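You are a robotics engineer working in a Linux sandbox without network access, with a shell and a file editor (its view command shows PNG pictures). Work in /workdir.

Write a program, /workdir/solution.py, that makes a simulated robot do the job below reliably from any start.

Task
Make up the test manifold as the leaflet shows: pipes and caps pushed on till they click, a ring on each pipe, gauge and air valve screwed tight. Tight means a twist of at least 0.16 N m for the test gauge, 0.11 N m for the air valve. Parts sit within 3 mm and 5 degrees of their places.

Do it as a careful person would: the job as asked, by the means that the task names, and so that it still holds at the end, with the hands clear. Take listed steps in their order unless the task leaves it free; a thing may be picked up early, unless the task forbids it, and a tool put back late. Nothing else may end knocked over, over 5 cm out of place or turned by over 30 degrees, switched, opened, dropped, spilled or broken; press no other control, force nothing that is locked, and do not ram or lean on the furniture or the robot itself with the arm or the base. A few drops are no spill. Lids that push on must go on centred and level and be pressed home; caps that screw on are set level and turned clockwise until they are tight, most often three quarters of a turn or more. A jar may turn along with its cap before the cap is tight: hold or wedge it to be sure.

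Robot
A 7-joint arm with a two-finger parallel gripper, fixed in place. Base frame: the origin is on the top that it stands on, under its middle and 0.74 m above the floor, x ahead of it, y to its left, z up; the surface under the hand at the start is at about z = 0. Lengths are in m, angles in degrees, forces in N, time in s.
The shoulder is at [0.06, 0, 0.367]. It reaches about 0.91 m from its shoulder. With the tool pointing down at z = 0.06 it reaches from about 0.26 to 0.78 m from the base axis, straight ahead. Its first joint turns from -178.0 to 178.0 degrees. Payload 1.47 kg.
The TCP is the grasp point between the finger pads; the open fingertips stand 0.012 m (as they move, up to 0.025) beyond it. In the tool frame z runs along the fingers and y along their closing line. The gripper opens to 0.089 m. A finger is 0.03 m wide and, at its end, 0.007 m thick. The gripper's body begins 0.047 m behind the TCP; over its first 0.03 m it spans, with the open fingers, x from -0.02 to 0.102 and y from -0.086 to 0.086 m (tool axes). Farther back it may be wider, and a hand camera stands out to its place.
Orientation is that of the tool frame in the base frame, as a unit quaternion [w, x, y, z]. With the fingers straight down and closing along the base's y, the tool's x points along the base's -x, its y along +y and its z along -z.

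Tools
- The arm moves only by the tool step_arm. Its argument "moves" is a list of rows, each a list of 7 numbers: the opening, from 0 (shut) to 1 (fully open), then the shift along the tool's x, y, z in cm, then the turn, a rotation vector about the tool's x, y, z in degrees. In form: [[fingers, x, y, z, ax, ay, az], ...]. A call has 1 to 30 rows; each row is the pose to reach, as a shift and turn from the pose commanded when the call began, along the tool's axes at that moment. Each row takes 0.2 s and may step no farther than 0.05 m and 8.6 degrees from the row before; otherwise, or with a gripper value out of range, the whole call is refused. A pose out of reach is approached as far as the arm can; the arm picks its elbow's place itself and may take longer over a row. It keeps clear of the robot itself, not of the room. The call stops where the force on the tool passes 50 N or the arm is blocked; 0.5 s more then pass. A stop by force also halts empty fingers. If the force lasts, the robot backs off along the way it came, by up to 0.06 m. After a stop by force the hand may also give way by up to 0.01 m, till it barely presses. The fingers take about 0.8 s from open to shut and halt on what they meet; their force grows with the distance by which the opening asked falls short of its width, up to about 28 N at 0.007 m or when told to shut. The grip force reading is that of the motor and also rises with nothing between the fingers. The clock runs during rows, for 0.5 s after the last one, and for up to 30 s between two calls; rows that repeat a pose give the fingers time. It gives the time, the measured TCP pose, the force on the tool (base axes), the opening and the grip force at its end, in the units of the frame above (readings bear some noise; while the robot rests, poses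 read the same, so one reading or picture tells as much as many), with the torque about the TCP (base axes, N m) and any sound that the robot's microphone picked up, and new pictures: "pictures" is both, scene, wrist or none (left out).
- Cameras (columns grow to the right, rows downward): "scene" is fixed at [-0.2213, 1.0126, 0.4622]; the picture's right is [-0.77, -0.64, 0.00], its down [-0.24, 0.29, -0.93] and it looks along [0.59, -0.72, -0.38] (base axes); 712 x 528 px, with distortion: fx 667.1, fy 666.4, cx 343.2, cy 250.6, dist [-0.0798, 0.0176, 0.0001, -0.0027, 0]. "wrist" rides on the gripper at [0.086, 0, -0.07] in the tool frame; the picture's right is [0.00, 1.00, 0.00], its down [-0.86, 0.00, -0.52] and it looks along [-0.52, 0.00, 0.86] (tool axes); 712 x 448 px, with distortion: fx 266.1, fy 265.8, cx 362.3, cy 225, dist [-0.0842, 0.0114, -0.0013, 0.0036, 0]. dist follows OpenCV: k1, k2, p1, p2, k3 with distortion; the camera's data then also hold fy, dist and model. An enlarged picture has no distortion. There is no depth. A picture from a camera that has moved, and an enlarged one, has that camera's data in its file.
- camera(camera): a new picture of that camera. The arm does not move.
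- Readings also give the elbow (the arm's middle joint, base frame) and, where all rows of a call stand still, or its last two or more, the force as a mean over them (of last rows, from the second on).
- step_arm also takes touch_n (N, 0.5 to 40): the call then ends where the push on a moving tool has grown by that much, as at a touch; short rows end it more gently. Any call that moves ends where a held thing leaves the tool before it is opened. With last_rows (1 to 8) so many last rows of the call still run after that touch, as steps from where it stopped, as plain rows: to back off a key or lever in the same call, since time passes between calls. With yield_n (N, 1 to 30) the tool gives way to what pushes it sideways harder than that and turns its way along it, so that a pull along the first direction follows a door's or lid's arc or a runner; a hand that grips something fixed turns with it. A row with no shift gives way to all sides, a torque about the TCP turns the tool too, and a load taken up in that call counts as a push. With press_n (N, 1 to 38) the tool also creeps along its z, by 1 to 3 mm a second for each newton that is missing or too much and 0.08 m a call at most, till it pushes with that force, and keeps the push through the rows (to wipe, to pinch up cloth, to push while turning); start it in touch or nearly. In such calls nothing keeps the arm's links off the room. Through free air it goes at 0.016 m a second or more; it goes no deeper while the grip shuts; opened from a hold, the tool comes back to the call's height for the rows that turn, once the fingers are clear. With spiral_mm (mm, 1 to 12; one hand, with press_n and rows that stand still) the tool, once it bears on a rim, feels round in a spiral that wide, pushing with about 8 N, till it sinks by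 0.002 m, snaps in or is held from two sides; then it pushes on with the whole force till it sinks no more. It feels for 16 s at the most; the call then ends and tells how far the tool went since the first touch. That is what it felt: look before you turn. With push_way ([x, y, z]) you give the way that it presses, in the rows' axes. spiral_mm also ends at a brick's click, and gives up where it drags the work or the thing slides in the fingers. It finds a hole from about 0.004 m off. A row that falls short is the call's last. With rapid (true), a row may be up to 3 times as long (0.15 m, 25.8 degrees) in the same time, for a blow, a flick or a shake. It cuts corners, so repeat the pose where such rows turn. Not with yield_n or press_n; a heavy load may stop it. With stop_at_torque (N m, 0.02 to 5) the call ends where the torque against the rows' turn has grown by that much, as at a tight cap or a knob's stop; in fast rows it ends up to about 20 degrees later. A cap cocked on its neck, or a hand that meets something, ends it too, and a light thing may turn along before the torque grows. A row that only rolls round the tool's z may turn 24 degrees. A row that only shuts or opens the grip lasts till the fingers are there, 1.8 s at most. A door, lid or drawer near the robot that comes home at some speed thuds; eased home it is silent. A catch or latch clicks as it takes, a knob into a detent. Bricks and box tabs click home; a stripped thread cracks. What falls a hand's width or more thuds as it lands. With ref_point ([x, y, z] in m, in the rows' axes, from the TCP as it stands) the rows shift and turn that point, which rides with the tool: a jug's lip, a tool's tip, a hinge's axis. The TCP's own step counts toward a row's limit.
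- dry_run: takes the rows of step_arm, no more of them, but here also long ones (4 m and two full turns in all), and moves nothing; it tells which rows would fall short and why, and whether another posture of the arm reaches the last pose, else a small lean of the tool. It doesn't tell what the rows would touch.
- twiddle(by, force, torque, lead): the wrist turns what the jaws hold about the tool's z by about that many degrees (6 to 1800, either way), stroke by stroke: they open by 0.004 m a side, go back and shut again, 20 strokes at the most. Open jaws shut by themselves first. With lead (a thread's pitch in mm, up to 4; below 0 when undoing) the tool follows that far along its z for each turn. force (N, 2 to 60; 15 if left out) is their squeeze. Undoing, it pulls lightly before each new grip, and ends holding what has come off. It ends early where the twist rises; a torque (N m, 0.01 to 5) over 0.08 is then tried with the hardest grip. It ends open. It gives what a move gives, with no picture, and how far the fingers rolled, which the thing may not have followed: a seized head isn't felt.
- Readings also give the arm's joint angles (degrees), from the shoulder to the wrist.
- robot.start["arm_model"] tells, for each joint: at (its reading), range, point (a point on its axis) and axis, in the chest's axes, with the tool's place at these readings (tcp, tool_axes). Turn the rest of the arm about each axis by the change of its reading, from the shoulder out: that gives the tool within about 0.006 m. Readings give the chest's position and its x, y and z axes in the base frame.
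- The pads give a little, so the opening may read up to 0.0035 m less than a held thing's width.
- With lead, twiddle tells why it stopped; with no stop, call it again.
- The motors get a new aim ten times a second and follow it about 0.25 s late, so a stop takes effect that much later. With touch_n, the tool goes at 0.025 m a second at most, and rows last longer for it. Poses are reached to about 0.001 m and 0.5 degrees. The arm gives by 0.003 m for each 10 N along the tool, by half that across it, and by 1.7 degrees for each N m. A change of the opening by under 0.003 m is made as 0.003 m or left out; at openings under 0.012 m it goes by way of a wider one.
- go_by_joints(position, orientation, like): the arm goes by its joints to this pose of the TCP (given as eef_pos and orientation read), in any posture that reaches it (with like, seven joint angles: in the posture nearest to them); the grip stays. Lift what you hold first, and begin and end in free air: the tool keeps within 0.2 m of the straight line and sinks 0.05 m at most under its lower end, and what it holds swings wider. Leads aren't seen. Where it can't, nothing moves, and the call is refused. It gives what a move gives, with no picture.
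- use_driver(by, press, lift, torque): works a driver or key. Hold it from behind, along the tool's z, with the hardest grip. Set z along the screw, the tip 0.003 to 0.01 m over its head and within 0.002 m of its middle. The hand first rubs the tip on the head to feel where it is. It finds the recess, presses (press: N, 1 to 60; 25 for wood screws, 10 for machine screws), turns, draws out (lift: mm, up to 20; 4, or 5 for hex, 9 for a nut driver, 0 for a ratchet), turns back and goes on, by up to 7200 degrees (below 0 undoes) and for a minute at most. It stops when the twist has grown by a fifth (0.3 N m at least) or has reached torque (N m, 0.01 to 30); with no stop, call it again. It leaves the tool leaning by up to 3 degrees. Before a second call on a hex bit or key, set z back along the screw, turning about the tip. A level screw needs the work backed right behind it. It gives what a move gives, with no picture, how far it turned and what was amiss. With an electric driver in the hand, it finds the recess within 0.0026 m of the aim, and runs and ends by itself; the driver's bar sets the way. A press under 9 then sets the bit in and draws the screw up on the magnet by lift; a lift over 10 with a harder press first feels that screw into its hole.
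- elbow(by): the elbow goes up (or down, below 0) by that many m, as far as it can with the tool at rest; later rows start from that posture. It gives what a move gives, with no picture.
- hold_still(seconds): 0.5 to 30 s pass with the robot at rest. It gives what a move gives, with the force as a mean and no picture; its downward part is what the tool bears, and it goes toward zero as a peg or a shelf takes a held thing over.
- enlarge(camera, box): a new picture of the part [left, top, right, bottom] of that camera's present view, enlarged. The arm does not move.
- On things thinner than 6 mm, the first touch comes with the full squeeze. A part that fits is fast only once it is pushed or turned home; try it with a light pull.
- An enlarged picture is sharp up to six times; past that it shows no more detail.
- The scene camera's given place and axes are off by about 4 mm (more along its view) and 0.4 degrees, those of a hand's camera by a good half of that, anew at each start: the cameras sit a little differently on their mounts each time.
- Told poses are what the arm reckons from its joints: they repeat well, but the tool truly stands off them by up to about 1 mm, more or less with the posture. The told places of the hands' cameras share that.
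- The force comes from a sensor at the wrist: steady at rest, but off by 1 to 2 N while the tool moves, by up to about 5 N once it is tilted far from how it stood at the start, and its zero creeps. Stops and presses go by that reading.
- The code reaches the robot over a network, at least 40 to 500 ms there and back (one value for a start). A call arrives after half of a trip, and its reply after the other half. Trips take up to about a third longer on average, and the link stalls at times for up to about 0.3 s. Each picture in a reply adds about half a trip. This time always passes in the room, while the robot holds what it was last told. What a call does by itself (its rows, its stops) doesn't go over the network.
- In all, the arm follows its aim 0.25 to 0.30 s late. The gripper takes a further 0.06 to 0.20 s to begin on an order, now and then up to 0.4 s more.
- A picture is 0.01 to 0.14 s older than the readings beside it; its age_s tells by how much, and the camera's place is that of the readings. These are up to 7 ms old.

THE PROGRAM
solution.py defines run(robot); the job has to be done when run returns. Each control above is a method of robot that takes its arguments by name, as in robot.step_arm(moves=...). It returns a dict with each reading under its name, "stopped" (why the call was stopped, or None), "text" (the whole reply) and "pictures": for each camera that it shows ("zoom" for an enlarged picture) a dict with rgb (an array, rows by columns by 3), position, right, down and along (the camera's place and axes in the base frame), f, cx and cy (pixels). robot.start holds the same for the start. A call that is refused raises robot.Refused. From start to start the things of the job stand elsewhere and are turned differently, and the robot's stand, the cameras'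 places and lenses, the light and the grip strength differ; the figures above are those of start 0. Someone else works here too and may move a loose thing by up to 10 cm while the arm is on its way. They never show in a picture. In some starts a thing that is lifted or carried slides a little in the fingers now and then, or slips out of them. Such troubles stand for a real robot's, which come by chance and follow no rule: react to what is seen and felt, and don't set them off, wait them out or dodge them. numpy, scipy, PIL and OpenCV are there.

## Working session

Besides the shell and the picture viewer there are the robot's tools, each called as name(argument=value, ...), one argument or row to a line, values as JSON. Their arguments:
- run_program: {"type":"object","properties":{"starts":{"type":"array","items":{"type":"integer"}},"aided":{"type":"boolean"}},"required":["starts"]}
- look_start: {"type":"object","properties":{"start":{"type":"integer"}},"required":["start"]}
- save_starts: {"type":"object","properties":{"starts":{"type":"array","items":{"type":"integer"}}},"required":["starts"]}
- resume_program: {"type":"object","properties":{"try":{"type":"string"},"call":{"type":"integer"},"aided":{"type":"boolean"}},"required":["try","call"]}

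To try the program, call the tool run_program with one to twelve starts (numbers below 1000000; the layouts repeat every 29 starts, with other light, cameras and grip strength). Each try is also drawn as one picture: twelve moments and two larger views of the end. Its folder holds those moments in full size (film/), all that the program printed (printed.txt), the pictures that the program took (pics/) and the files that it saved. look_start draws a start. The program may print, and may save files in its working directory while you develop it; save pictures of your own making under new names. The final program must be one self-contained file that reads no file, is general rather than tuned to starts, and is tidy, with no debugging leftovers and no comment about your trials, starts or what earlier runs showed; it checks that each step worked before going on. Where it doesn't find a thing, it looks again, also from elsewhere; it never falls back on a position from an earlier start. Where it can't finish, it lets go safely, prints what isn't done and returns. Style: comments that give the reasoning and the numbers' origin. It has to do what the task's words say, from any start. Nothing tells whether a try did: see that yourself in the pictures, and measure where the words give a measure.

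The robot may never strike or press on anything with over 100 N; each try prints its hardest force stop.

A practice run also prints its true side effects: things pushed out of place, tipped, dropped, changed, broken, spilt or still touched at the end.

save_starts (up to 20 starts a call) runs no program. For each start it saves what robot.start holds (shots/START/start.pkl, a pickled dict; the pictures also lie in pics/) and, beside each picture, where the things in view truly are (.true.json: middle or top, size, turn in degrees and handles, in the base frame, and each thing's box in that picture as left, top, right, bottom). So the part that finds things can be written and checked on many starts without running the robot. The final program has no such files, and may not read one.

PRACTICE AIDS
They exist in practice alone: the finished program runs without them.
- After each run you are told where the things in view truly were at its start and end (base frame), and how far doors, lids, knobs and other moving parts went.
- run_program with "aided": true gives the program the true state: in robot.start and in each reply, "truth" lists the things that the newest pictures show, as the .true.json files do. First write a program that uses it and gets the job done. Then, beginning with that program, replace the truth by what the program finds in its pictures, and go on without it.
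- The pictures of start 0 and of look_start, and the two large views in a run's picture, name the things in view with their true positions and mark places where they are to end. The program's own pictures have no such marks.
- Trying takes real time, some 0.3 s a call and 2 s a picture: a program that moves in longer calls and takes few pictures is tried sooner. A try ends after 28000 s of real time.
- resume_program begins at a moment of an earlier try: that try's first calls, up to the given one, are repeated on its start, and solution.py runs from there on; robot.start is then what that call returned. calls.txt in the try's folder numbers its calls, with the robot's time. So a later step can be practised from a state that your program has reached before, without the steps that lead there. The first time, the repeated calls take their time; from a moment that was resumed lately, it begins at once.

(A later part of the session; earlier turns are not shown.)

```bash
cd /workdir && cat src/50_eye.py src/55_fit.py
```

```text
# ---------------------------------------------------------------- the hand camera

def camera_pose(data):
    return pose_of(axes_from(data["down"], data["along"]), data["position"])


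def ramp(value, zero, one):
    return np.clip((value - zero) / (one - zero), 0, 1)


def sample(image, pixels):
    """An image's values at these pixels (n x m x 2)."""
    return cv2.remap(image, pixels.astype(np.float32), None, cv2.INTER_LINEAR,
                     borderMode=cv2.BORDER_REPLICATE)


# What shows of a thing in one picture, in the thing's own frame: points on its edges and
# their directions, which of them outline it, and spots on it and beside it, with colours.
Sketch = namedtuple("Sketch", "edges ways outline spots colours beside not_colours")


class Picture:
    """An enlarged picture, which has no distortion."""

    def __init__(self, eye, data, fingers):
        self.eye, self.fingers = eye, fingers
        self.rgb = np.asarray(data["rgb"])
        self.size = np.array(self.rgb.shape[1::-1])
        self.told = camera_pose(data)
        self.f, self.centre = data["f"], np.array([data["cx"], data["cy"]])

    @property
    def pose(self):
        return self.told @ self.eye.error

    @cached_property
    def tones(self):
        """Logarithms of the colours, in which an edge is as strong in shade as in light."""
        return np.log(cv2.GaussianBlur(self.rgb.astype(np.float32), (0, 0), 0.7) + 10)

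    @cached_property
    def colours(self):
        """How well each pixel fits each colour (0 to 1). Colours are judged against the
        bench's wood, which cancels the light; each ramp lies in the gap between two of them."""
        r, g, b = np.moveaxis(self.tones - self.eye.wood, 2, 0)
        redder, yellower = r - g, g - b
        brass = ramp(np.minimum(yellower, yellower - 2 * redder + 0.08), 0.12, 0.26)
        red = ramp(redder - np.maximum(yellower, 0), 0.42, 0.6)
        blue = ramp(redder + yellower, -0.55, -0.72)
        dark = ramp(r, -0.45, -0.72)
        copper = ramp(redder - yellower / 2, 0.08, 0.18) * ramp(yellower, 0, 0.08) * (1 - red)
        grey = ramp(redder + yellower, -0.15, -0.25) * ramp(redder - yellower, -0.02, 0.04)
        white = grey * (1 - blue) * (1 - dark)
        black = dark * (1 - brass) * (1 - red) * (1 - blue)
        return np.dstack([black, brass, copper, red, blue, white]).astype(np.float16)

    def colour_at(self, points, colours):
        u, v = np.moveaxis(np.clip(self.project(points) + 0.5, 0, self.size - 1).astype(int), -1, 0)
        return self.colours[v, u, colours].astype(np.float32)

    def project(self, points):
        local = (points - self.pose[:3, 3]) @ self.pose[:3, :3]
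        return self.f * local[..., :2] / np.maximum(local[..., 2:], MM) + self.centre

    def on_level(self, pixels, z):
        """Where the pixels' rays meet a level plane."""
        rays = np.c_[(pixels - self.centre) / self.f, np.ones(len(pixels))] @ self.pose[:3, :3].T
        return self.pose[:3, 3] + rays * (z - self.pose[2, 3]) / np.minimum(rays[:, 2:], -0.01)

    def shows(self, points, solids):
        inside = (np.abs(self.project(points) - self.size / 2) < self.size / 2 - 3).all(1)
        return inside & ~crossings(solids + self.fingers, points, self.pose[:3, 3]).any(0)

    def patches(self, shape, solids):
        """The pixels amid patches of a shape's colour and width that the solids don't
        account for, the clearest first."""
        distance = np.linalg.norm(self.on_level(self.size[None] / 2, 0.01) - self.pose[:3, 3])
        step = max(1, int(shape.width * self.f / distance / 8))       # so a patch is 8 cells wide
        columns, rows = self.size // step
        cells = self.colours[:rows * step, :columns * step, shape.colour].astype(np.float32)
        cells = cells.reshape(rows, step, columns, step).mean((1, 3))
        v, u = np.nonzero(cells > 0.05)
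        below = self.on_level((np.c_[u, v] + 0.5) * step, 0)
        cells[v, u] *= ~crossings(solids + self.fingers, below, self.pose[:3, 3], 2.5 * MM).any(0)
        peaks = cv2.GaussianBlur(cells, (0, 0), 3) - cv2.GaussianBlur(cells, (0, 0), 8)
        v, u = np.nonzero((peaks == cv2.dilate(peaks, np.ones((7, 7)))) & (peaks > 0.1))
        return (np.c_[u, v][np.argsort(-peaks[v, u])] + 0.5) * step

    def sketch(self, thing, solids):
        shape, pose = thing
        camera = apply(inverse(pose), self.pose[:3, 3])

        def past_other_pieces(points, pieces):
            hidden = crossings(shape.solids, points, camera)
            hidden[pieces, np.arange(len(points))] = False
            return ~hidden.any(0)

        def in_sight(chosen, points, pieces):
            chosen = np.flatnonzero(chosen)
            return chosen[past_other_pieces(points[chosen], pieces[chosen])
                          & self.shows(apply(pose, points[chosen]), solids)]

        sight = unit(camera - shape.edge_points)
        facing = ((shape.edge_sides * sight).sum(2) > 0).sum(0)
        edges = in_sight((facing == 1) | (facing == 2) & shape.edge_sharp,
                         shape.edge_points, shape.edge_labels[:, 0])
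        outward = unit(np.cross(shape.edge_ways[edges], sight[edges]))
        outward *= np.sign((outward * shape.edge_sides[:, edges].sum(0)).sum(1))[:, None]
        beside = shape.edge_points[edges] + 1.5 * shape.spacing * outward
        outline = past_other_pieces(2 * beside - camera, shape.edge_labels[edges, 0]) & (facing[edges] == 1)
        telling = outline & (shape.edge_labels[edges, 1] != PLAIN)
        # Faces seen at a glance are a pixel or two wide, so their colour is unsure.
        square_on = (shape.spot_normals * unit(camera - shape.spots)).sum(1) > 0.3
        spots = in_sight(square_on, shape.spots, shape.spot_labels[:, 0])
        return Sketch(shape.edge_points[edges], shape.edge_ways[edges], outline, shape.spots[spots],
                      shape.spot_labels[spots, 1], beside[telling], shape.edge_labels[edges[telling], 1])


class Eye:
    """The hand camera."""

    SIGHT = 13      # the middle of the view beside the fingers is this far off the tool's z

    def __init__(self, robot, arm):
        self.robot, self.arm = robot, arm
        data = robot.start["pictures"]["wrist"]
        self.mount = inverse(arm.pose) @ camera_pose(data)
        self.error = np.eye(4)          # from the told mount to the true one
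        self.size = np.array(data["rgb"].shape[1::-1])
        # Pine in a middling light, until the bench has been found and measured.
        self.wood = np.log(np.float32([180, 140, 95]) + 10)
        self.lens = np.array([[data["f"], 0, data["cx"]], [0, data["fy"], data["cy"]], [0, 0, 1]])
        self.distortion = np.array(data["dist"], float)

    def stance(self, point, azimuth, slant, distance):
        """The tool pose that sees the point, facing the azimuth at `slant` from straight down."""
        axes = leaning(azimuth, slant - self.SIGHT)
        return pose_of(axes, point - leaning(azimuth, slant)[:, 2] * distance - axes @ self.mount[:3, 3])

    def shoot(self, points):
        """An enlarged picture that takes in these points, as far as the camera sees them."""
        local = apply(inverse(self.arm.pose @ self.mount), points)
        local[:, :2] = np.clip(local[:, :2] / np.maximum(local[:, 2:], MM), -1.5, 1.5)
        local[:, 2] = 1
        pixels = cv2.projectPoints(local, np.zeros(3), np.zeros(3), self.lens, self.distortion)[0][:, 0]
        low, high = np.clip(pixels.min(0), 0, self.size), np.clip(pixels.max(0), 0, self.size)
        # Enlarging keeps the picture's shape, and adds no detail past six times.
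        half = self.size * np.clip(((high - low) / self.size).max(), 1 / 6, 1) / 2
        middle = np.clip((low + high) / 2, half, self.size - half)
        box = np.r_[middle - half, middle + half].round().astype(int).tolist()
        data = self.robot.enlarge(camera="wrist", box=box)["pictures"]["zoom"]
        return Picture(self, data, placed(self.arm.pose, hand_solids(self.arm.width)))


# ---------------------------------------------------------------- fitting shapes to pictures

def play(turns, shifts):
    """How far a pose may be off: degrees about, and mm along, three axes."""
    return np.r_[np.radians(np.broadcast_to(turns, 3)), np.broadcast_to(shifts, 3) * MM] + 1e-6


AT_REST = play((0, 0, 20), (10, 10, 0))
FREE = play(20, 10)


def nearest_edges(picture, pose, sketch, reach):
    """Looks across each sketched edge for a real one, within about `reach`. Gives the
    directions looked in, the offsets found (px), their contrasts and the reach in px."""
    points = apply(pose, sketch.edges)
    pixels = picture.project(points)
    across = unit(picture.project(apply(pose, sketch.edges + MM * sketch.ways)) - pixels)[:, ::-1] * (1, -1)
    width = np.maximum(1.5, reach * picture.f / np.linalg.norm(points - picture.pose[:3, 3], axis=1))
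    ticks = np.linspace(-2.5, 2.5, 16)
    profiles = sample(picture.tones, pixels[:, None] + (width[:, None] * ticks)[..., None] * across[:, None])
    ticks = (ticks[1:] + ticks[:-1]) / 2
    power = (np.diff(profiles, axis=1) ** 2).sum(2)
    # Shading and grain run through the whole profile; an edge stands out from them.
    power = np.maximum(power - np.percentile(power, 30, axis=1)[:, None], 1e-9) * np.exp(-ticks ** 2 / 2)
    return across, width * (power @ ticks) / power.sum(1), np.sqrt(power.sum(1)), width


def refine(thing, pictures, solids, freedom=AT_REST, reach=2 * MM, axes=np.eye(3), calibrate=False):
    """Moves a thing till its edges lie on those in the pictures, by least squares with a
    shrinking reach. `freedom` counts along `axes`. May correct the camera's mount too."""
    shape, pose = thing
    eye = pictures[0].eye
    # The mount is off by some 0.25 degrees and 2.5 mm (data sheet).
    stiffness = np.r_[freedom, play(0.25, 2.5) if calibrate else play(0, 0)] ** -2.0
    gone = np.zeros(12)
    if calibrate:
        gone[6:] = np.r_[Rotation.from_matrix(eye.error[:3, :3]).as_rotvec(), eye.error[:3, 3]]
    for index, part in enumerate(np.geomspace(1, 0.15 * MM / reach, 15)):
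        if index % 5 == 0:
            sketches = [picture.sketch(Thing(shape, pose), solids) for picture in pictures]
        frame = pose_of(axes, apply(pose, shape.middle))
        normal, pull = np.diag(stiffness), -stiffness * gone
        for picture, sketch in zip(pictures, sketches):
            if len(sketch.edges) < 5:
                continue
            across, offsets, contrast, width = nearest_edges(picture, pose, sketch, reach * part)
            seen = apply(inverse(picture.pose) @ pose, sketch.edges)
            slope = picture.f / seen[:, 2:] * np.c_[across, -(across * seen[:, :2]).sum(1) / seen[:, 2]]
            own_slope = slope @ picture.pose[:3, :3].T @ axes
            rates = np.c_[np.cross(apply(inverse(frame) @ pose, sketch.edges), own_slope), own_slope,
                          -np.cross(seen, slope), -slope]
            # Neighbouring samples err alike, so each counts as unsure by the whole reach.
            weights = ramp(contrast, 0.02, 0.15) / (width ** 2 + 2 * offsets ** 2)
            normal += rates.T @ (rates * weights[:, None])
            pull += rates.T @ (offsets * weights)
        step = np.linalg.solve(normal, pull)
        gone += step
        pose = frame @ motion(step[:6]) @ inverse(frame) @ pose
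        if calibrate:
            eye.error = motion(gone[6:])
    return Thing(shape, pose)


def colour_match(thing, pictures, solids, shifts=np.zeros((1, 3))):
    """For each shift of a thing, how far it has its colours while its plain faces and its
    surroundings lack them (1 at best). Small pieces count for more than their share."""
    shape, pose = thing
    total, shown, weight = np.zeros(len(shifts)), 0, 1e-9

    def fit(picture, points, colours):
        if not len(points):
            return 0
        some = slice(None, None, len(points) // 100 + 1)
        return picture.colour_at(apply(pose, points[some]) + shifts[:, None],
                                 np.broadcast_to(colours, len(points))[some]).mean(1)

    for picture in pictures:
        sketch = picture.sketch(thing, solids)
        counts = np.bincount(sketch.colours, minlength=PLAIN + 1)
        weights = np.sqrt(counts)
        for colour in np.flatnonzero(counts[:PLAIN]):
            total += weights[colour] * fit(picture, sketch.spots[sketch.colours == colour], colour)
        total -= weights[:PLAIN].sum() * (fit(picture, sketch.beside, sketch.not_colours) + counts[PLAIN]
                                          / max(counts.sum(), 1)
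                                          * fit(picture, sketch.spots[sketch.colours == PLAIN], shape.colour))
        shown, weight = shown + counts.sum(), weight + weights[:PLAIN].sum()
    # A free view shows a twelfth of the spots at the least; less than that proves little.
    return total / weight * min(1, 12 * shown / len(shape.spots))


def outline_match(thing, pictures, solids):
    """The share of a thing's outline that lies on edges in the pictures."""
    hits = []
    for picture in pictures:
        sketch = picture.sketch(thing, solids)
        if sketch.outline.any():
            _, offsets, contrast, width = nearest_edges(picture, thing.pose, sketch, 0.7 * MM)
            hits += list((ramp(contrast, 0.03, 0.12) * ramp(np.abs(offsets) / width, 1.2, 0.6))[sketch.outline])
    return sum(hits) / max(len(hits), 15)


def grade(thing, pictures, solids):
    """How well the pictures bear a thing out, from 0 to 1: it takes both colour and outline."""
    return max(colour_match(thing, pictures, solids)[0], 0) * outline_match(thing, pictures, solids)


def search(things, pictures, solids, shifts):
    """The best match among these things at all these shifts, and its score."""
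    scores = np.array([colour_match(thing, pictures, solids, shifts) for thing in things])
    which, where = np.unravel_index(scores.argmax(), scores.shape)
    return moved(things[which], shift(shifts[where])), scores.max()


def moved(thing, by):
    return Thing(thing.shape, by @ thing.pose)


def spun(thing, angles, axis=Z):
    return [moved(thing, turn(axis, angle, centre_of(thing))) for angle in angles]


def flat_shifts(span, count):
    ticks = np.linspace(-span, span, count)
    return grid(ticks, ticks, [0])


def settle(thing, pictures, solids):
    """From a rough pose of a resting thing to an exact one."""
    step = thing.shape.spacing
    upright_and_round = not thing.shape.fold and abs(thing.pose[2, 2]) > 0.99
    things = spun(thing, [0] if upright_and_round else range(-9, 10, 3))
    return refine(search(things, pictures, solids, flat_shifts(3 * step, 13))[0], pictures, solids, reach=step)


def guesses(shape, picture, pixel, solids):
    """For each way that a shape may rest, its best pose at a patch of its colour."""
    for tilt, level in shape.rests:
        pose = turn(X, tilt)
        thing = Thing(shape, shift((level * MM - apply(pose, shape.corners)[:, 2].min()) * Z) @ pose)
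        heart = apply(thing.pose, shape.spots[shape.spot_labels[:, 1] == shape.colour].mean(0))
        thing = moved(thing, shift(-heart))
        place = shift(picture.on_level(pixel[None], heart[2])[0])
        headings = range(0, 360 if tilt % 180 else max(shape.fold, 1), 15)
        thing, score = search([moved(thing, place @ turn(Z, angle)) for angle in headings], [picture],
                              solids, flat_shifts(0.55 * shape.radius, 21 if shape.radius > 0.07 else 11))
        if score > 0.3:
            yield thing


def block_guesses(picture, pixel, pixels):
    """The gauge block is of the bench's wood, so it is told by two holes 80 mm apart."""
    hole = picture.on_level(pixel[None], PLANK * MM)[0] * (1, 1, 0)
    for other in picture.on_level(pixels, PLANK * MM) * (1, 1, 0):
        if abs(flat_distance(hole, other) - 80 * MM) < 6 * MM:
            yield Thing(GAUGE_BLOCK, shift((hole + other) / 2) @ turn(Z, heading(other - hole)))


def views_of(thing, pictures, solids):
    """The pictures that show a third of a thing, provided that one shows most of it."""
    spots = apply(thing.pose, thing.shape.spots[:60])
    shares = [picture.shows(spots, solids).mean() for picture in pictures]
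    return [picture for picture, share in zip(pictures, shares) if share > 0.33 and max(shares) > 0.66]
```

```bash
cd /workdir && cat src/60_bench.py src/70_plan.py
```

```text
# ---------------------------------------------------------------- what is where

KIT = {GAUGE: 1, VALVE: 1, RED_PIPE: 2, BLUE_PIPE: 2, RING: 4, CAP: 4}
# Large things are found first, since they hide small ones and have pieces that look like them.
TIERS = [[MANIFOLD], [LEAFLET], [GAUGE, TAPE, SPOOL, RED_PIPE, BLUE_PIPE], [CAP, VALVE], [RING],
         [GAUGE_BLOCK]]
BELIEVED = 0.38      # true things grade over 0.45, knots, shadows and wrong shapes under 0.35


class Bench:
    """What is known of the things on the bench."""

    def __init__(self):
        self.loose = []         # things in the base frame, the manifold among them
        self.fitted = []        # parts in the board's frame

    def all(self, *shapes):
        return [thing for thing in self.loose if thing.shape in shapes]

    @property
    def board(self):
        if not self.all(MANIFOLD):
            raise Setback("the manifold is not in sight")
        return self.all(MANIFOLD)[0].pose

    def things(self, but=None):
        fitted = [moved(part, board.pose) for board in self.all(MANIFOLD)
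                  for part in self.fitted if part is not but]
        return [thing for thing in self.loose if thing is not but] + fitted

    def solids(self, but=None):
        return STAND + solids_of(self.things(but))

    def replace(self, old, *new):
        self.loose = [thing for thing in self.loose if thing is not old] + list(new)

    def in_reach(self, point):
        """The kit is laid out round the board; farther off come the floor and the next bench."""
        return all((np.abs(apply(inverse(board.pose), point)[:2]) < (0.6, 0.42)).all()
                   for board in self.all(MANIFOLD))

    def unexplained(self, shape, picture):
        """Patches of a shape's colour that belong to no known thing."""
        coloured = [solid for thing in self.things() for piece in thing.shape.pieces
                    if piece.colour != PLAIN for solid in placed(thing.pose, [piece.solid])]
        pixels = picture.patches(shape, STAND + coloured)
        return pixels[[self.in_reach(point) for point in picture.on_level(pixels, 0)]]

    def candidates(self, shape, pictures):
        """Things of this shape that would account for such patches, with their grades."""
        solids, found, sure = self.solids(), [], []
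        for picture in pictures:
            pixels = self.unexplained(shape, picture)
            for pixel, below in zip(pixels, picture.on_level(pixels, 0)):
                if crossings(solids_of(sure), below[None], picture.pose[:3, 3], 2 * MM).any():
                    continue
                for thing in (block_guesses(picture, pixel, pixels) if shape is GAUGE_BLOCK
                              else guesses(shape, picture, pixel, solids)):
                    views = views_of(thing, pictures, solids)
                    if views:
                        thing = settle(thing, views, solids)
                        found.append((grade(thing, views, solids), thing))
                sure = [thing for mark, thing in found if mark > 0.55]
                if sure and shape not in KIT:
                    return found
        return found

    def admit(self, candidates):
        """Takes in the believable candidates, the best first, where there is room for them."""
        for mark, thing in sorted(candidates, key=lambda pair: -pair[0]):
            overlap = distance_to(self.solids(), apply(thing.pose, thing.shape.spots[:200])) < -MM / 2
            twin = any(np.linalg.norm(centre_of(other) - centre_of(thing)) < 12 * MM
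                       or thing.shape not in KIT for other in self.all(thing.shape))
            if mark > BELIEVED and overlap.mean() < 0.1 and not twin:
                self.loose.append(thing)

    def lacks(self, shape):
        return sum(thing.shape is shape for thing in self.things()) < KIT.get(shape, 1)

    def update(self, pictures, tiers=TIERS):
        """Corrects or forgets the things that the pictures should show, and adds missing ones."""
        for shapes in tiers:
            for thing in self.all(*shapes):
                solids = self.solids(thing)
                views = views_of(thing, pictures, solids)
                if views:
                    better = refine(thing, views, solids)
                    self.replace(thing, *[better] * int(grade(better, views, solids) > BELIEVED))
            self.admit([pair for shape in shapes if self.lacks(shape)
                        for pair in self.candidates(shape, pictures)])
        self.place_peg_block()

    def place_peg_block(self):
        """The peg block is of the bench's wood too; it lies under the pipes, which stand on
        the corners of a 50 x 60 mm rectangle."""
        feet = [pipe.pose[:3, 3] * (1, 1, 0) for pipe in self.all(RED_PIPE, BLUE_PIPE)]
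        for a, b, c in itertools.permutations(feet, 3):
            if np.allclose([flat_distance(*pair) / MM for pair in ((a, b), (b, c), (a, c))], (50, 60, 78), atol=4):
                self.loose = [thing for thing in self.loose if thing.shape is not PEG_BLOCK]
                self.loose.append(Thing(PEG_BLOCK, shift((a + c) / 2) @ turn(Z, heading(b - a))))


# ---------------------------------------------------------------- choosing grips

# One step of the leaflet. Heights are those of the part's foot in mm: where it meets its
# counterpart, where the fingers leave it, and where it ends.
Step = namedtuple("Step", "shape place mouth release home")

# A thread catches 8 mm inside its port. The pipe keeps the hand from taking a ring lower than 102.
STEPS = ([Step(GAUGE, GAUGE_PORT, PORT_TOP, 62, 58), Step(VALVE, VALVE_PORT, PORT_TOP, 62, 58)]
         + [Step(RED_PIPE if colour == RED else BLUE_PIPE, place, BARB_TOP, SHOULDER, SHOULDER)
            for place, colour in BARBS]
         + [Step(RING, place, SHOULDER + 85, 102, SHOULDER) for place, _ in BARBS]
         + [Step(CAP, place, SHOULDER + 85, 145, 145) for place, _ in BARBS])

# The gauge is tight 7 degrees short of three whole turns, and its dial is to face the front.
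GAUGE_START = -7
STAND_OFF = 25 * MM       # the gap at which a held part and its place are measured

# In the part's frame: the closing line, the width (mm), and points for the pads to cover.
Hold = namedtuple("Hold", "across width zone")
# The tool's pose in the part's frame, and the part's width between the pads.
Grip = namedtuple("Grip", "tool width")


def stretch(a, b):
    return np.linspace(a, b, 7) * MM


def round_holds(width, low, high):
    return [Hold(bearing(angle), width, stretch(low * Z, high * Z)) for angle in range(0, 180, 15)]


HOLDS = {
    GAUGE: [Hold(Y, 24, apply(at(z=56, axis=Y), circle(10 * MM, 0, 8)))]
    + [Hold(turn(Y, angle)[:3, 0], 52, stretch((0, -10, 52), (0, 10, 52))) for angle in range(-45, 46, 15)],
    VALVE: [Hold(bearing(angle), 18 if angle % 60 else 20.7, stretch(14 * Z, 25 * Z))
            for angle in range(0, 180, 30)] + [Hold(Z, 49, circle(3 * MM, 24.5 * MM, 8))],
    RED_PIPE: round_holds(16, 55, 83), BLUE_PIPE: round_holds(16, 55, 83),
    RING: round_holds(20.4, 0, 8.4), CAP: round_holds(24.5, 8, 23)}


def opening_for(width):
    """6 mm a side is three times what the hand may be off."""
    return width + 12 * MM


def grips(thing):
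    """The ways to take a thing, with their costs. Each covers as much of a hold as it can
    with the tips 2 mm above what the thing rests on, and leaves a thread bare."""
    shape, pose = thing
    floor = apply(pose, shape.corners)[:, 2].min() + 2 * MM
    offsets = grid(range(-14, 15), [0], range(0, 25)) * MM
    thread = circle(5 * MM, 11 * MM, 8)
    for hold, side, pitch in itertools.product(HOLDS[shape], (1, -1), range(-60, 61, 15)):
        across, width = pose[:3, :3] @ hold.across * side, hold.width * MM
        if abs(across[2]) > 0.55:
            continue
        axes = axes_from(across, across * across[2] - Z) @ turn(Y, pitch)[:3, :3]
        tips = apply(pose, hold.zone.mean(0)) + offsets @ axes.T

        def depth(points):
            x, _, z = np.moveaxis((apply(pose, points) - tips[:, None]) @ axes, 2, 0)
            return np.minimum(PAD_HALF_WIDTH - np.abs(x), -z)

        cover = ramp(depth(hold.zone), 0, 5 * MM).mean(1) - 2 * np.linalg.norm(offsets, axis=1)
        cover[tips[:, 2] - np.abs(axes[2, :2]) @ (PAD_HALF_WIDTH, opening_for(width) / 2 + 7 * MM) < floor] = 0
        if shape in (GAUGE, VALVE):
            cover[depth(thread).max(1) > 0] *= abs(hold.across[2])
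        best = cover.argmax()
        tool = inverse(pose) @ pose_of(axes, tips[best] - axes[:, 2] * fingertip(width))
        if cover[best] > 0.25:
            yield 2 * (1 - cover[best]) + (pitch / 55) ** 2 + 3 * abs(across[2]), Grip(tool, width)


def lifted(pose, height):
    return shift(height * Z) @ pose


def rise_of(thing):
    """A lift that takes the fingertips well over a thing's top."""
    return 0.11 if thing.shape in (RED_PIPE, BLUE_PIPE) else 0.07


class Planner:
    """Finds poses that the hand can come straight down on."""

    def __init__(self, arm, bench):
        self.arm, self.bench = arm, bench

    def workable(self, options, solids, rise):
        """Of the (cost, tool pose, grip, ...) options, those with room for the hand and a
        posture for the arm, roughly the cheapest first, with what that adds to the cost."""
        costs = np.array([option[0] for option in options], float)
        poses = np.array([option[1] for option in options])
        widths = np.array([option[2].width for option in options])
        gaps = np.full(len(options), np.inf)
        for width, height in itertools.product(set(widths), (0, rise / 4, rise / 2, rise)):
            for opening in (opening_for(width), width)[:1 if height else 2]:
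                some = np.flatnonzero((widths == width) & (gaps > MM))
                if len(some):
                    gap, over = hand_clearance(solids, lifted(poses[some], height), opening)
                    gaps[some] = np.minimum(gaps[some], np.where(over > MM, gap, 0))
        costs += 2 * ramp(gaps, 12 * MM, MM) ** 2
        queue = [(costs[index], index, False) for index in np.flatnonzero(gaps > MM)]
        heapq.heapify(queue)
        while queue:
            cost, index, solved = heapq.heappop(queue)
            if solved:
                yield (cost, *options[index][1:])
                continue
            found = self.arm.posture_for([lifted(poses[index], rise), lifted(poses[index], -5 * MM)])
            if found:       # an easy posture costs under 1
                heapq.heappush(queue, (cost + max(0, found[1] - 1), index, True))

    def pickups(self, part):
        """(cost, tool pose, grip, the part's pose) for each way to pick a part up."""
        things = [part]
        if part.shape in (RED_PIPE, BLUE_PIPE, RING):       # alike at both ends
            things += spun(part, [180], part.pose[:3, 1])
            things = [thing for thing in things if thing.pose[2, 2] > -0.5]
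        options = [(cost, thing.pose @ grip.tool, grip, thing.pose)
                   for thing in things for cost, grip in grips(thing)]
        return self.workable(options, self.bench.solids(part), rise_of(part))

    def fitting(self, step, grip, any_way=False):
        """(cost, tool pose, grip) for the best way to fit a part so held; None if there is none."""
        lean = angle_between(grip.tool[:3, 2], -Z)
        if lean > 77:
            return None
        seat = self.bench.board @ at(*step.place, step.release)
        yaws = [GAUGE_START] if step.shape is GAUGE and not any_way else range(0, 360, 15)
        # The fingers close round a ring's or cap's own pipe, so that one is no obstacle.
        solids = [solid for solid in self.bench.solids()
                  if flat_distance(solid.pose[:3, 3], seat[:3, 3]) > 5 * MM or solid.pose[2, 3] < BARB_TOP * MM]
        options = [((lean / 55) ** 2 + 3 * abs(grip.tool[2, 1]), seat @ turn(Z, yaw) @ grip.tool, grip)
                   for yaw in yaws]
        return next(self.workable(options, solids, (step.mouth - step.release) * MM + STAND_OFF), None)

    def direct(self, part, step, any_way=False):
        """The best pickup that also lets the part be fitted; None if there is none."""
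        best, least = None, np.inf
        for pickup in self.pickups(part):
            if best and pickup[0] > least - 0.2:
                break
            fitting = self.fitting(step, pickup[2], any_way)
            if fitting and pickup[0] + fitting[0] < least:
                best, least = pickup, pickup[0] + fitting[0]
        return best

    def lay_downs(self, shape, grip, but=None):
        """(cost, tool pose, grip, the part's pose) for ways to lay a part so held on free bench."""
        solids = self.bench.solids(but)
        spots = apply(self.bench.board, grid(np.arange(-0.4, 0.41, 0.02), np.arange(-0.22, 0.15, 0.02), [0]))
        room = distance_to(solids, spots + np.array([[10], [70]])[..., None] * MM * Z, 0.09).min(0)
        # The hand can lean every way at about 0.45 m from the arm's column.
        costs = 20 * (0.09 - room) + 4 * np.abs(np.linalg.norm((spots - self.arm.kin.shoulder)[:, :2], axis=1) - 0.45)
        options = []
        for _ in range(3):
            best = costs.argmin()
            for (tilt, _), roll, yaw in itertools.product(shape.rests, range(0, 360, shape.fold or 15), range(0, 360, 30)):
                pose = turn(Z, yaw) @ turn(X, tilt) @ turn(Z, roll) @ shift(-shape.middle)
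                height = -apply(pose, shape.corners)[:, 2].min()
                pose = shift(spots[best] + height * Z) @ pose
                tool = pose @ grip.tool
                if height < 15 * MM and abs(tool[2, 1]) < 0.13 and tool[2, 2] < -0.45 and room[best] > shape.radius:
                    options.append((costs[best], tool, grip, pose))
            costs[np.linalg.norm(spots - spots[best], axis=1) < 0.12] = np.inf
        return self.workable(options, solids, 0.07)

    def plan(self, part, step):
        """A pickup and, where no grip serves for the fitting too, a way to lay the part down
        so that one does. A gauge that faces another way is the last resort."""
        pickup = self.direct(part, step)
        if pickup:
            return pickup, None
        for pickup in itertools.islice(self.pickups(part), 60):
            for lay_down in itertools.islice(self.lay_downs(part.shape, pickup[2], part), 24):
                self.bench.replace(part, laid := Thing(part.shape, lay_down[3]))
                serves = self.direct(laid, step)
                self.bench.replace(laid, part)
                if serves:
                    return pickup, lay_down
        return self.direct(part, step, any_way=True), None
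```

```bash
cd /workdir && cat build.sh dev/c1.py dev/data.py dev/fake.py dev/vis.py dev/layouts.py tmp/t7.py tmp/t9.py
```

```text
#!/bin/sh
# build.sh [extra files]: solution.py = src/*.py + extras
cd /workdir; cat src/*.py > dev/lib.py; cat src/*.py "$@" > solution.py
import pickle
def truth_solids(th):
    S=[]
    for t in th:
        if 'centre' not in t or 'size' not in t: continue
        P=shift(t['centre'])@turn(Z,t.get('yaw',0))
        sz=np.array(t['size'])*1000
        if t['name']=='leaflet' or t['name'] in('manifold board','gauge block'):
            S+=placed(P,[block((-sz[0]/2,sz[0]/2),(-sz[1]/2,sz[1]/2),(-sz[2]/2,sz[2]/2))])
        elif 'stub' in t['name']: S+=placed(P,[post(0,0,18,(-60,45))])
    return S
def run(robot):
    solids=[STAND+[block((-1500,1500),(-1500,1500),(0,275))]]
    arm=Arm(robot,lambda:solids[0]);eye=Eye(robot,arm)
    TH={};LOG=[]
    enl=robot.enlarge
    class R:
        def enlarge(s,**k):
            r=enl(**k);s.r=r
            for t in r.get('truth') or []:
                TH[(t['name'],tuple(t.get('centre',t.get('top',[0,0,0]))))]=t
            return r
    eye.robot=R()
    def shot(tag,pts):
        p=eye.shoot(pts);d=dict(eye.robot.r['pictures']['zoom']);LOG.append((tag,d,arm.pose,arm.aim,eye.robot.r.get('truth')))
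        print(tag,p.rgb.shape,round(p.f),'aimerr',((arm.pose-arm.aim)[:3,3]*1000).round(1),np.degrees(arm.posture).round())
    arm.nudge(Z*max(0,.36-arm.pose[2,3]))
    foot=arm.kin.shoulder*(1,1,0)
    for r,s,azs in((.3,20,(-100,-50,0,50,95)),(.66,-5,(95,56,17,-22,-61,-100))):
        for az in azs:
            pt=foot+bearing(az)*r
            try: arm.travel(eye.stance(pt,az+180,s,.46))
            except Setback as e: print('FAIL',r,az,e);continue
            shot(('survey',r,az),pt+circle(.22,0,12))
    th=list(TH.values())
    solids[0]=STAND+truth_solids(th)
    rng=np.random.default_rng(int(abs(robot.start['eef_pos'][0])*1e4))
    def view(tag,pt,half,d,prefs):
        for az,s in prefs:
            P=eye.stance(pt,az,s,d);f=arm.posture_for([P])
            if f is None or arm.clearance(f[0][None])[0]<.025: continue
            try: arm.travel(P,f[0])
            except Setback as e: print('FAIL',tag,e);continue
            shot(tag,pt+circle(half,0,12));return
        print('NOVIEW',tag)
    b=[t for t in th if t['name']=='manifold board'][0]
    pt=np.array(b['centre'])*(1,1,0)+.08*Z
    for a in(0,90,180,270):
        view(('board',a),pt,.12,.27,[(b['yaw']+a+da,s) for s in(35,25,15) for da in(0,20,-20)])
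    for name in('test gauge','air valve','black crimp ring','push-fit cap','red pipe stub'):
        c=[t for t in th if t['name']==name]
        if not c: print('NOTRUTH',name);continue
        t=c[rng.integers(len(c))];pt=np.array(t['centre']);h=heading(pt-foot)+180
        view((name,0,t['centre']),pt,.07,.24,[(h+da,s) for s in(5,20,-15,35,-30) for da in(0,40,-40,180)])
        view((name,1,t['centre']),pt,.05,.19,[(h+da,s) for s in(35,25,10,-10,-25) for da in rng.permutation([60,-60,100,-100,140,-140])])
    arm.nudge(Z*.05)
    pickle.dump((LOG,list(TH.values())),open('data.pkl','wb'))
    print(' '*3000)
import sys,pickle,glob; sys.path.insert(0,'/workdir/dev'); sys.path.insert(0,'/workdir')
import numpy as np, cv2
from PIL import Image
def data(n):
    f=sorted(glob.glob(f'/workdir/runs/*_start{n}/data.pkl'))[-1]; return pickle.load(open(f,'rb'))
def sheet(ims,out,cols,scale=1,labels=None):
    ims=[cv2.resize(np.ascontiguousarray(i),None,fx=scale,fy=scale,interpolation=cv2.INTER_AREA) if scale!=1 else np.ascontiguousarray(i).copy() for i in ims]
    ims=[np.dstack([i]*3) if i.ndim==2 else i for i in ims]
    H=max(i.shape[0] for i in ims);W=max(i.shape[1] for i in ims);R=-(-len(ims)//cols)
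    S=np.zeros((R*H,cols*W,3),np.uint8)
    for k,i in enumerate(ims):
        i=np.ascontiguousarray(i)
        if labels: cv2.putText(i,str(labels[k]),(2,12),0,.42,(0,255,0),1)
        S[k//cols*H:k//cols*H+i.shape[0],k%cols*W:k%cols*W+i.shape[1]]=i
    Image.fromarray(S).save(out)
import pickle, sys
sys.path.insert(0,'/workdir/dev'); sys.path.insert(0,'/workdir')
class Fake:
    class Refused(Exception): pass
    def __init__(s,n): s.start=pickle.load(open(f'/workdir/shots/{n}/start.pkl','rb'))
from data import *
from fake import Fake
from lib import *
import lib
NAMES={'test gauge':GAUGE,'air valve':VALVE,'black crimp ring':RING,'push-fit cap':CAP,'red pipe stub':RED_PIPE,'blue pipe stub':BLUE_PIPE,'manifold board':MANIFOLD,'leaflet':LEAFLET,'gauge block':GAUGE_BLOCK,'peg block':PEG_BLOCK}
def true_things(T):
    out=[]
    for t in T:
        sh=NAMES.get(t['name'])
        if sh is None: continue
        R=turn(Z,t['yaw'])@turn(X,t['tilt']);c=np.array(t['centre'])
        if sh in(MANIFOLD,LEAFLET,GAUGE_BLOCK,PEG_BLOCK): P=shift(c*[1,1,0])@R
        else: P=shift(c)@R@shift(-sh.middle)
        if any(o.shape is sh and np.linalg.norm(o.pose[:3,3]-P[:3,3])<.005 for o in out): continue
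        out.append(Thing(sh,P))
    return out
def setup(n):
    L,T=data(n);r=Fake(n);arm=Arm(r,lambda:[]);eye=Eye(r,arm)
    return eye,[(l[0],Picture(eye,l[1],[])) for l in L],true_things(T)
def draw(p,things,solids=(),scale=1,spots=False,im=None,col=(0,255,0)):
    im=cv2.resize(p.rgb,None,fx=scale,fy=scale,interpolation=cv2.INTER_CUBIC) if im is None else im
    for t in things:
        s=p.sketch(t,solids)
        f=lambda P:((p.project(apply(t.pose,P))+.5)*scale-.5).round().astype(int)
        for (u,v),o in zip(f(s.edges),s.outline): cv2.circle(im,(int(u),int(v)),1 if scale>1 else 0,col if o else (0,255,255),-1)
        if spots:
            for u,v in f(s.spots): cv2.circle(im,(int(u),int(v)),0,(255,255,255),-1)
            for u,v in f(s.beside): cv2.circle(im,(int(u),int(v)),0,(255,0,255),-1)
    return im
DS=[0,1,2,4,7,10,13,15,16,21,24,27]
def cmap(p):
    C=np.array([(0,0,0),(255,220,0),(255,110,0),(255,0,90),(0,60,255),(255,255,255)],np.float32);c=p.colours.astype(np.float32)
    return np.clip(c@C+(1-c.sum(2,keepdims=True)).clip(0,1)*np.array([90,140,90]),0,255).astype(np.uint8)
def ready(n):
    CAL=pickle.load(open('/workdir/tmp/cal.pkl','rb'))
    eye,P,TH=setup(n);eye.error=CAL[n][0];b=Thing(MANIFOLD,CAL[n][1])
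    pics=[p for tag,p in P if tag[0]=='survey']
    g=apply(b.pose,grid(np.arange(-.4,.41,.04),np.arange(-.2,.2,.04),[0.001]))
    eye.wood=np.median(np.vstack([sample(p.tones,p.project(g)[None])[0][p.shows(g,STAND+solids_of([b]))] for p in pics]),0)
    return eye,P,TH,b,pics
from vis import *
import json,re
def layout(n):
    T=[]
    for f in glob.glob(f'/workdir/shots/{n}/pics/*.true.json'): T+=json.load(open(f))['things']
    if n in DS: T+=data(n)[1]
    TH=true_things([t for t in T if 'centre' in t])
    for t in T:
        for k,sh in(('blue tape roll',TAPE),('thread tape spool',SPOOL)):
            if t['name']==k and not any(o.shape is sh for o in TH): TH.append(Thing(sh,shift(np.array(t['centre'])*[1,1,0])))
    return TH
import sys; sys.path.insert(0,'dev')
from vis import *
import time
for n in map(int,sys.argv[1:]):
    eye,P,TH,b,pics=ready(n);B=Bench();C=[];oc=B.candidates
    def cand(s,p):
        t=time.time();r=oc(s,p);C.extend(r);T.append(round(time.time()-t));return r
    B.candidates=cand;T=[]
    B.update(pics);txt=[]
    for t in B.loose:
        sc=[m for m,x in C if x is t][0]
        d=min([np.linalg.norm(t.pose[:3,3]-o.pose[:3,3]) for o in TH if o.shape is t.shape]+[1])*1000
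        txt.append(f"{t.shape.name[:4]} {sc:.2f}"+(f" OFF{d:.0f}" if d>5 and t.shape not in(TAPE,SPOOL) else ''))
    miss=[(o.shape.name,centre_of(o).round(2).tolist()) for o in TH if o.shape is not PEG_BLOCK and not any(k.shape is o.shape and np.linalg.norm(centre_of(k)-centre_of(o))<.01 for k in B.loose)]
    W=[(round(float(m),2),x.shape.name) for m,x in C if x.shape not in(TAPE,SPOOL) and not any(o.shape is x.shape and np.linalg.norm(x.pose[:3,3]-o.pose[:3,3])<.006 for o in TH)]
    print(n,T,', '.join(txt),'\n   MISS',miss,'WRONG',sorted(W)[::-1][:4])
import sys; sys.path.insert(0,'dev')
from layouts import *
import time
for n in map(int,sys.argv[1:]):
    B=Bench();B.loose=layout(n);B.place_peg_block()
    if not B.all(MANIFOLD): print(n,'no board');continue
    if not B.all(LEAFLET): B.loose.append(Thing(LEAFLET,B.board@at(0,283)))
    arm=Arm(Fake(n),B.solids);pl=Planner(arm,B);txt=[];t00=time.time()
    for st in STEPS:
        ps=B.all(st.shape)
        if ps:
            part=ps[0];t0=time.time()
            pk=pl.direct(part,st);tag=''
            if not pk:
                any_=next(pl.pickups(part),None)
                txt.append(f"[{st.shape.name} NODIRECT {'' if any_ else 'NOPICK'} r={flat_distance(centre_of(part),arm.kin.shoulder):.2f} {time.time()-t0:.0f}s]")
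            else:
                f=pl.fitting(st,pk[2]);p=np.degrees(np.arcsin(-pk[1][2,0]));q=np.degrees(np.arcsin(-f[1][2,0]))
                if abs(p)>1 or abs(q)>1 or pk[0]+f[0]>1.8: txt.append(f"{st.shape.name[:4]} {p:.0f}/{q:.0f} c{pk[0]:.1f}+{f[0]:.1f}"+(' skew' if abs(f[1][2,1])>.05 or abs(pk[1][2,1])>.05 else ''))
            B.replace(part)
        B.fitted.append(Thing(st.shape,at(*st.place,st.home)))
    print(n,f'{time.time()-t00:.0f}s',', '.join(txt),flush=True)
```

View /workdir/start0/pics/000_scene.png

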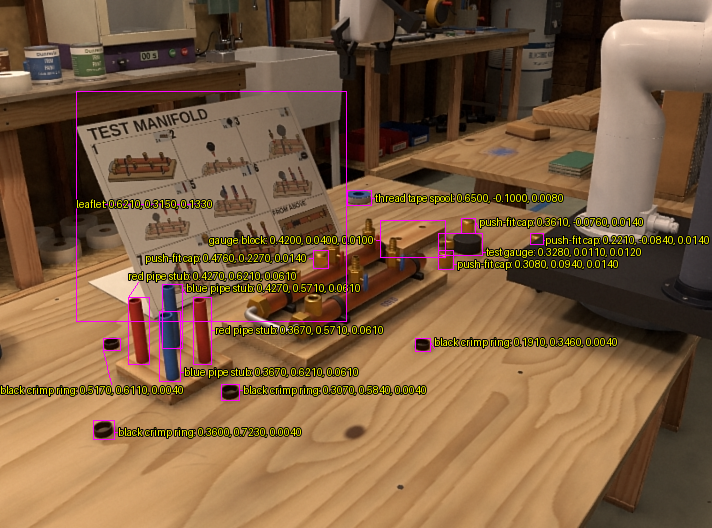

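```bash
cd /workdir && ./build.sh && export OMP_NUM_THREADS=1 OPENBLAS_NUM_THREADS=1 && (timeout 550 python tmp/t7.py 0 1 2 4 7 10 > tmp/a.txt 2>&1 & timeout 550 python tmp/t7.py 13 15 16 21 24 27 > tmp/b.txt 2>&1; wait; cat tmp/a.txt tmp/b.txt)
```

```text
0 [4, 2, 7, 0, 0, 1, 2, 2, 5, 1, 20] mani 0.71, leaf 0.42 OFF10, test 0.82, blue 0.72, spoo 0.66, red  0.60, cap 0.91, cap 0.90, cap 0.87, cap 0.84, air  0.79, ring 0.67, ring 0.56, ring 0.55, ring 0.54, gaug 0.46 
   MISS [('blue pipe', [0.43, 0.57, 0.06]), ('red pipe', [0.43, 0.62, 0.06]), ('leaflet', [0.62, 0.32, 0.13])] WRONG [(0.56, 'cap'), (0.48, 'cap'), (0.47, 'cap'), (0.42, 'leaflet')]
Traceback (most recent call last):
  File "/workdir/tmp/t7.py", line 11, in <module>
    sc=[m for m,x in C if x is t][0]
       ~~~~~~~~~~~~~~~~~~~~~~~~~~^^^
IndexError: list index out of range
Traceback (most recent call last):
  File "/workdir/tmp/t7.py", line 11, in <module>
    sc=[m for m,x in C if x is t][0]
       ~~~~~~~~~~~~~~~~~~~~~~~~~~^^^
IndexError: list index out of range
```

```bash
cd /workdir && sed -i 's/sc=\[m for m,x in C if x is t\]\[0\]/sc=([m for m,x in C if x is t]+[0])[0]/' tmp/t7.py && export OMP_NUM_THREADS=1 OPENBLAS_NUM_THREADS=1 && (timeout 550 python tmp/t7.py 1 2 4 7 10 > tmp/a.txt 2>&1 & timeout 550 python tmp/t7.py 13 15 16 21 24 27 > tmp/b.txt 2>&1; wait; cat tmp/a.txt tmp/b.txt)
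```

```text
1 [20, 1, 11, 0, 0, 1, 4, 2, 4, 1, 61] mani 0.56, spoo 0.83, test 0.80, blue 0.67, red  0.61, red  0.58, red  0.42 OFF28, test 0.39 OFF75, cap 0.84, cap 0.82, cap 0.78, cap 0.77, air  0.72, ring 0.62, ring 0.57, ring 0.56, ring 0.55, gaug 0.50, peg  0.00 
   MISS [('blue pipe', [0.65, -0.27, 0.06]), ('leaflet', [0.32, -0.63, 0.13])] WRONG [(0.52, 'cap'), (0.45, 'cap'), (0.42, 'red pipe'), (0.39, 'test gauge')]
2 [5, 1, 10, 0, 0, 1, 8, 3, 6, 1, 9] mani 0.66, leaf 0.64, spoo 0.83, test 0.77, blue 0.68, red  0.66, blue 0.45, blue 0.45 OFF24, test 0.41 OFF101, red  0.38 OFF23, cap 0.94, cap 0.90, cap 0.88, cap 0.88, air  0.76, ring 0.61, ring 0.59, ring 0.55, ring 0.55, gaug 0.50, peg  0.00 
   MISS [('red pipe', [0.35, 0.54, 0.06])] WRONG [(0.49, 'cap'), (0.47, 'cap'), (0.47, 'cap'), (0.45, 'blue pipe')]
4 [3, 2, 9, 0, 0, 1, 14, 2, 3, 1, 15] mani 0.56, leaf 0.44, blue 0.79, red  0.73, blue 0.73, tape 0.71, test 0.64, red  0.59, spoo 0.54, cap 0.91, cap 0.85, cap 0.81, air  0.67, cap 0.57, ring 0.55, ring 0.53, ring 0.48, ring 0.47, gaug 0.44, peg  0.00 
   MISS [] WRONG [(0.57, 'cap'), (0.55, 'cap'), (0.53, 'cap'), (0.47, 'cap')]
7 [3, 2, 11, 0, 0, 1, 3, 2, 4, 1, 2] mani 0.67, leaf 0.44, test 0.78, blue 0.72, red  0.71, spoo 0.67, red  0.64, blue 0.54, blue 0.42 OFF24, cap 0.94, cap 0.90, cap 0.87, cap 0.85, air  0.76, ring 0.65, ring 0.56, ring 0.52, ring 0.45, gaug 0.55, peg  0.00 
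   MISS [] WRONG [(0.54, 'cap'), (0.52, 'blue pipe'), (0.52, 'blue pipe'), (0.49, 'cap')]
10 [3, 1, 18, 0, 0, 0, 3, 3, 6, 2, 55] mani 0.66, test 0.75, spoo 0.68, red  0.58, test 0.45 OFF59, cap 0.87, cap 0.86, cap 0.83, cap 0.78, air  0.62, ring 0.52, ring 0.50, ring 0.49, ring 0.48, gaug 0.51 
   MISS [('blue pipe', [0.38, 0.59, 0.06]), ('blue pipe', [0.43, 0.54, 0.06]), ('red pipe', [0.44, 0.59, 0.06]), ('leaflet', [0.64, 0.32, 0.13])] WRONG [(0.64, 'cap'), (0.6, 'cap'), (0.49, 'cap'), (0.45, 'test gauge')]
13 [3, 2, 15, 0, 0, 1, 4, 3, 5, 1, 26] mani 0.72, leaf 0.53, test 0.77, spoo 0.69, blue 0.67, blue 0.63, red  0.46, test 0.45 OFF92, cap 0.93, cap 0.92, cap 0.91, cap 0.88, air  0.75, ring 0.70, ring 0.67, ring 0.63, ring 0.62, gaug 0.49, peg  0.00 
   MISS [('red pipe', [0.44, 0.55, 0.06])] WRONG [(0.62, 'cap'), (0.55, 'cap'), (0.5, 'cap'), (0.49, 'cap')]
15 [2, 2, 13, 0, 0, 1, 13, 3, 5, 1, 21] mani 0.63, leaf 0.40 OFF6, blue 0.88, red  0.74, tape 0.74, red  0.74, test 0.70, blue 0.63, spoo 0.61, test 0.42 OFF95, cap 0.92, cap 0.91, cap 0.91, cap 0.87, air  0.63, ring 0.64, ring 0.61, ring 0.53, ring 0.44, gaug 0.50, peg  0.00 
   MISS [] WRONG [(0.55, 'cap'), (0.54, 'cap'), (0.53, 'cap'), (0.49, 'cap')]
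16 [1, 2, 12, 0, 0, 1, 8, 2, 5, 1, 14] mani 0.66, leaf 0.57, blue 0.70, test 0.69, red  0.59, spoo 0.56, cap 0.87, cap 0.86, cap 0.82, cap 0.76, air  0.73, ring 0.66, ring 0.64, ring 0.58, ring 0.55, gaug 0.52 
   MISS [('blue pipe', [0.39, 0.51, 0.06]), ('red pipe', [0.38, 0.47, 0.06])] WRONG [(0.5, 'cap'), (0.49, 'cap'), (0.47, 'cap'), (0.42, 'red pipe')]
21 [1, 1, 12, 0, 0, 0, 1, 2, 5, 1, 26] mani 0.81, leaf 0.55, blue 0.81 OFF20, red  0.78 OFF20, spoo 0.70, red  0.62, test 0.61, cap 0.90, cap 0.87, air  0.80, cap 0.79, cap 0.77, ring 0.64, ring 0.63, ring 0.57, ring 0.55, gaug 0.48 
   MISS [('blue pipe', [0.37, 0.66, 0.06]), ('blue pipe', [0.42, 0.61, 0.06]), ('red pipe', [0.43, 0.66, 0.06])] WRONG [(0.81, 'blue pipe'), (0.78, 'red pipe'), (0.48, 'cap'), (0.46, 'cap')]
24 [3, 2, 9, 0, 0, 1, 6, 1, 2, 1, 11] mani 0.58, leaf 0.47, test 0.81, blue 0.73, red  0.71, red  0.69, blue 0.69, tape 0.63, cap 0.87, cap 0.85, cap 0.83, cap 0.79, air  0.59, ring 0.58, ring 0.53, ring 0.49, ring 0.49, gaug 0.57, peg  0.00 
   MISS [] WRONG [(0.43, 'cap'), (0.39, 'blue pipe'), (0.38, 'cap'), (0.38, 'cap')]
27 [2, 1, 7, 0, 0, 1, 2, 2, 2, 1, 12] mani 0.65, leaf 0.55 OFF12, test 0.74, blue 0.70, spoo 0.67, red  0.63, red  0.38 OFF24, cap 0.85, cap 0.80, cap 0.76, air  0.71, ring 0.51, ring 0.46, ring 0.46, gaug 0.49 
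   MISS [('ring', [0.45, 0.49, 0.0]), ('blue pipe', [0.39, 0.56, 0.06]), ('red pipe', [0.39, 0.61, 0.06]), ('cap', [0.15, 0.02, 0.01]), ('leaflet', [0.59, 0.3, 0.13])] WRONG [(0.55, 'leaflet'), (0.53, 'cap'), (0.5, 'cap'), (0.47, 'cap')]
```

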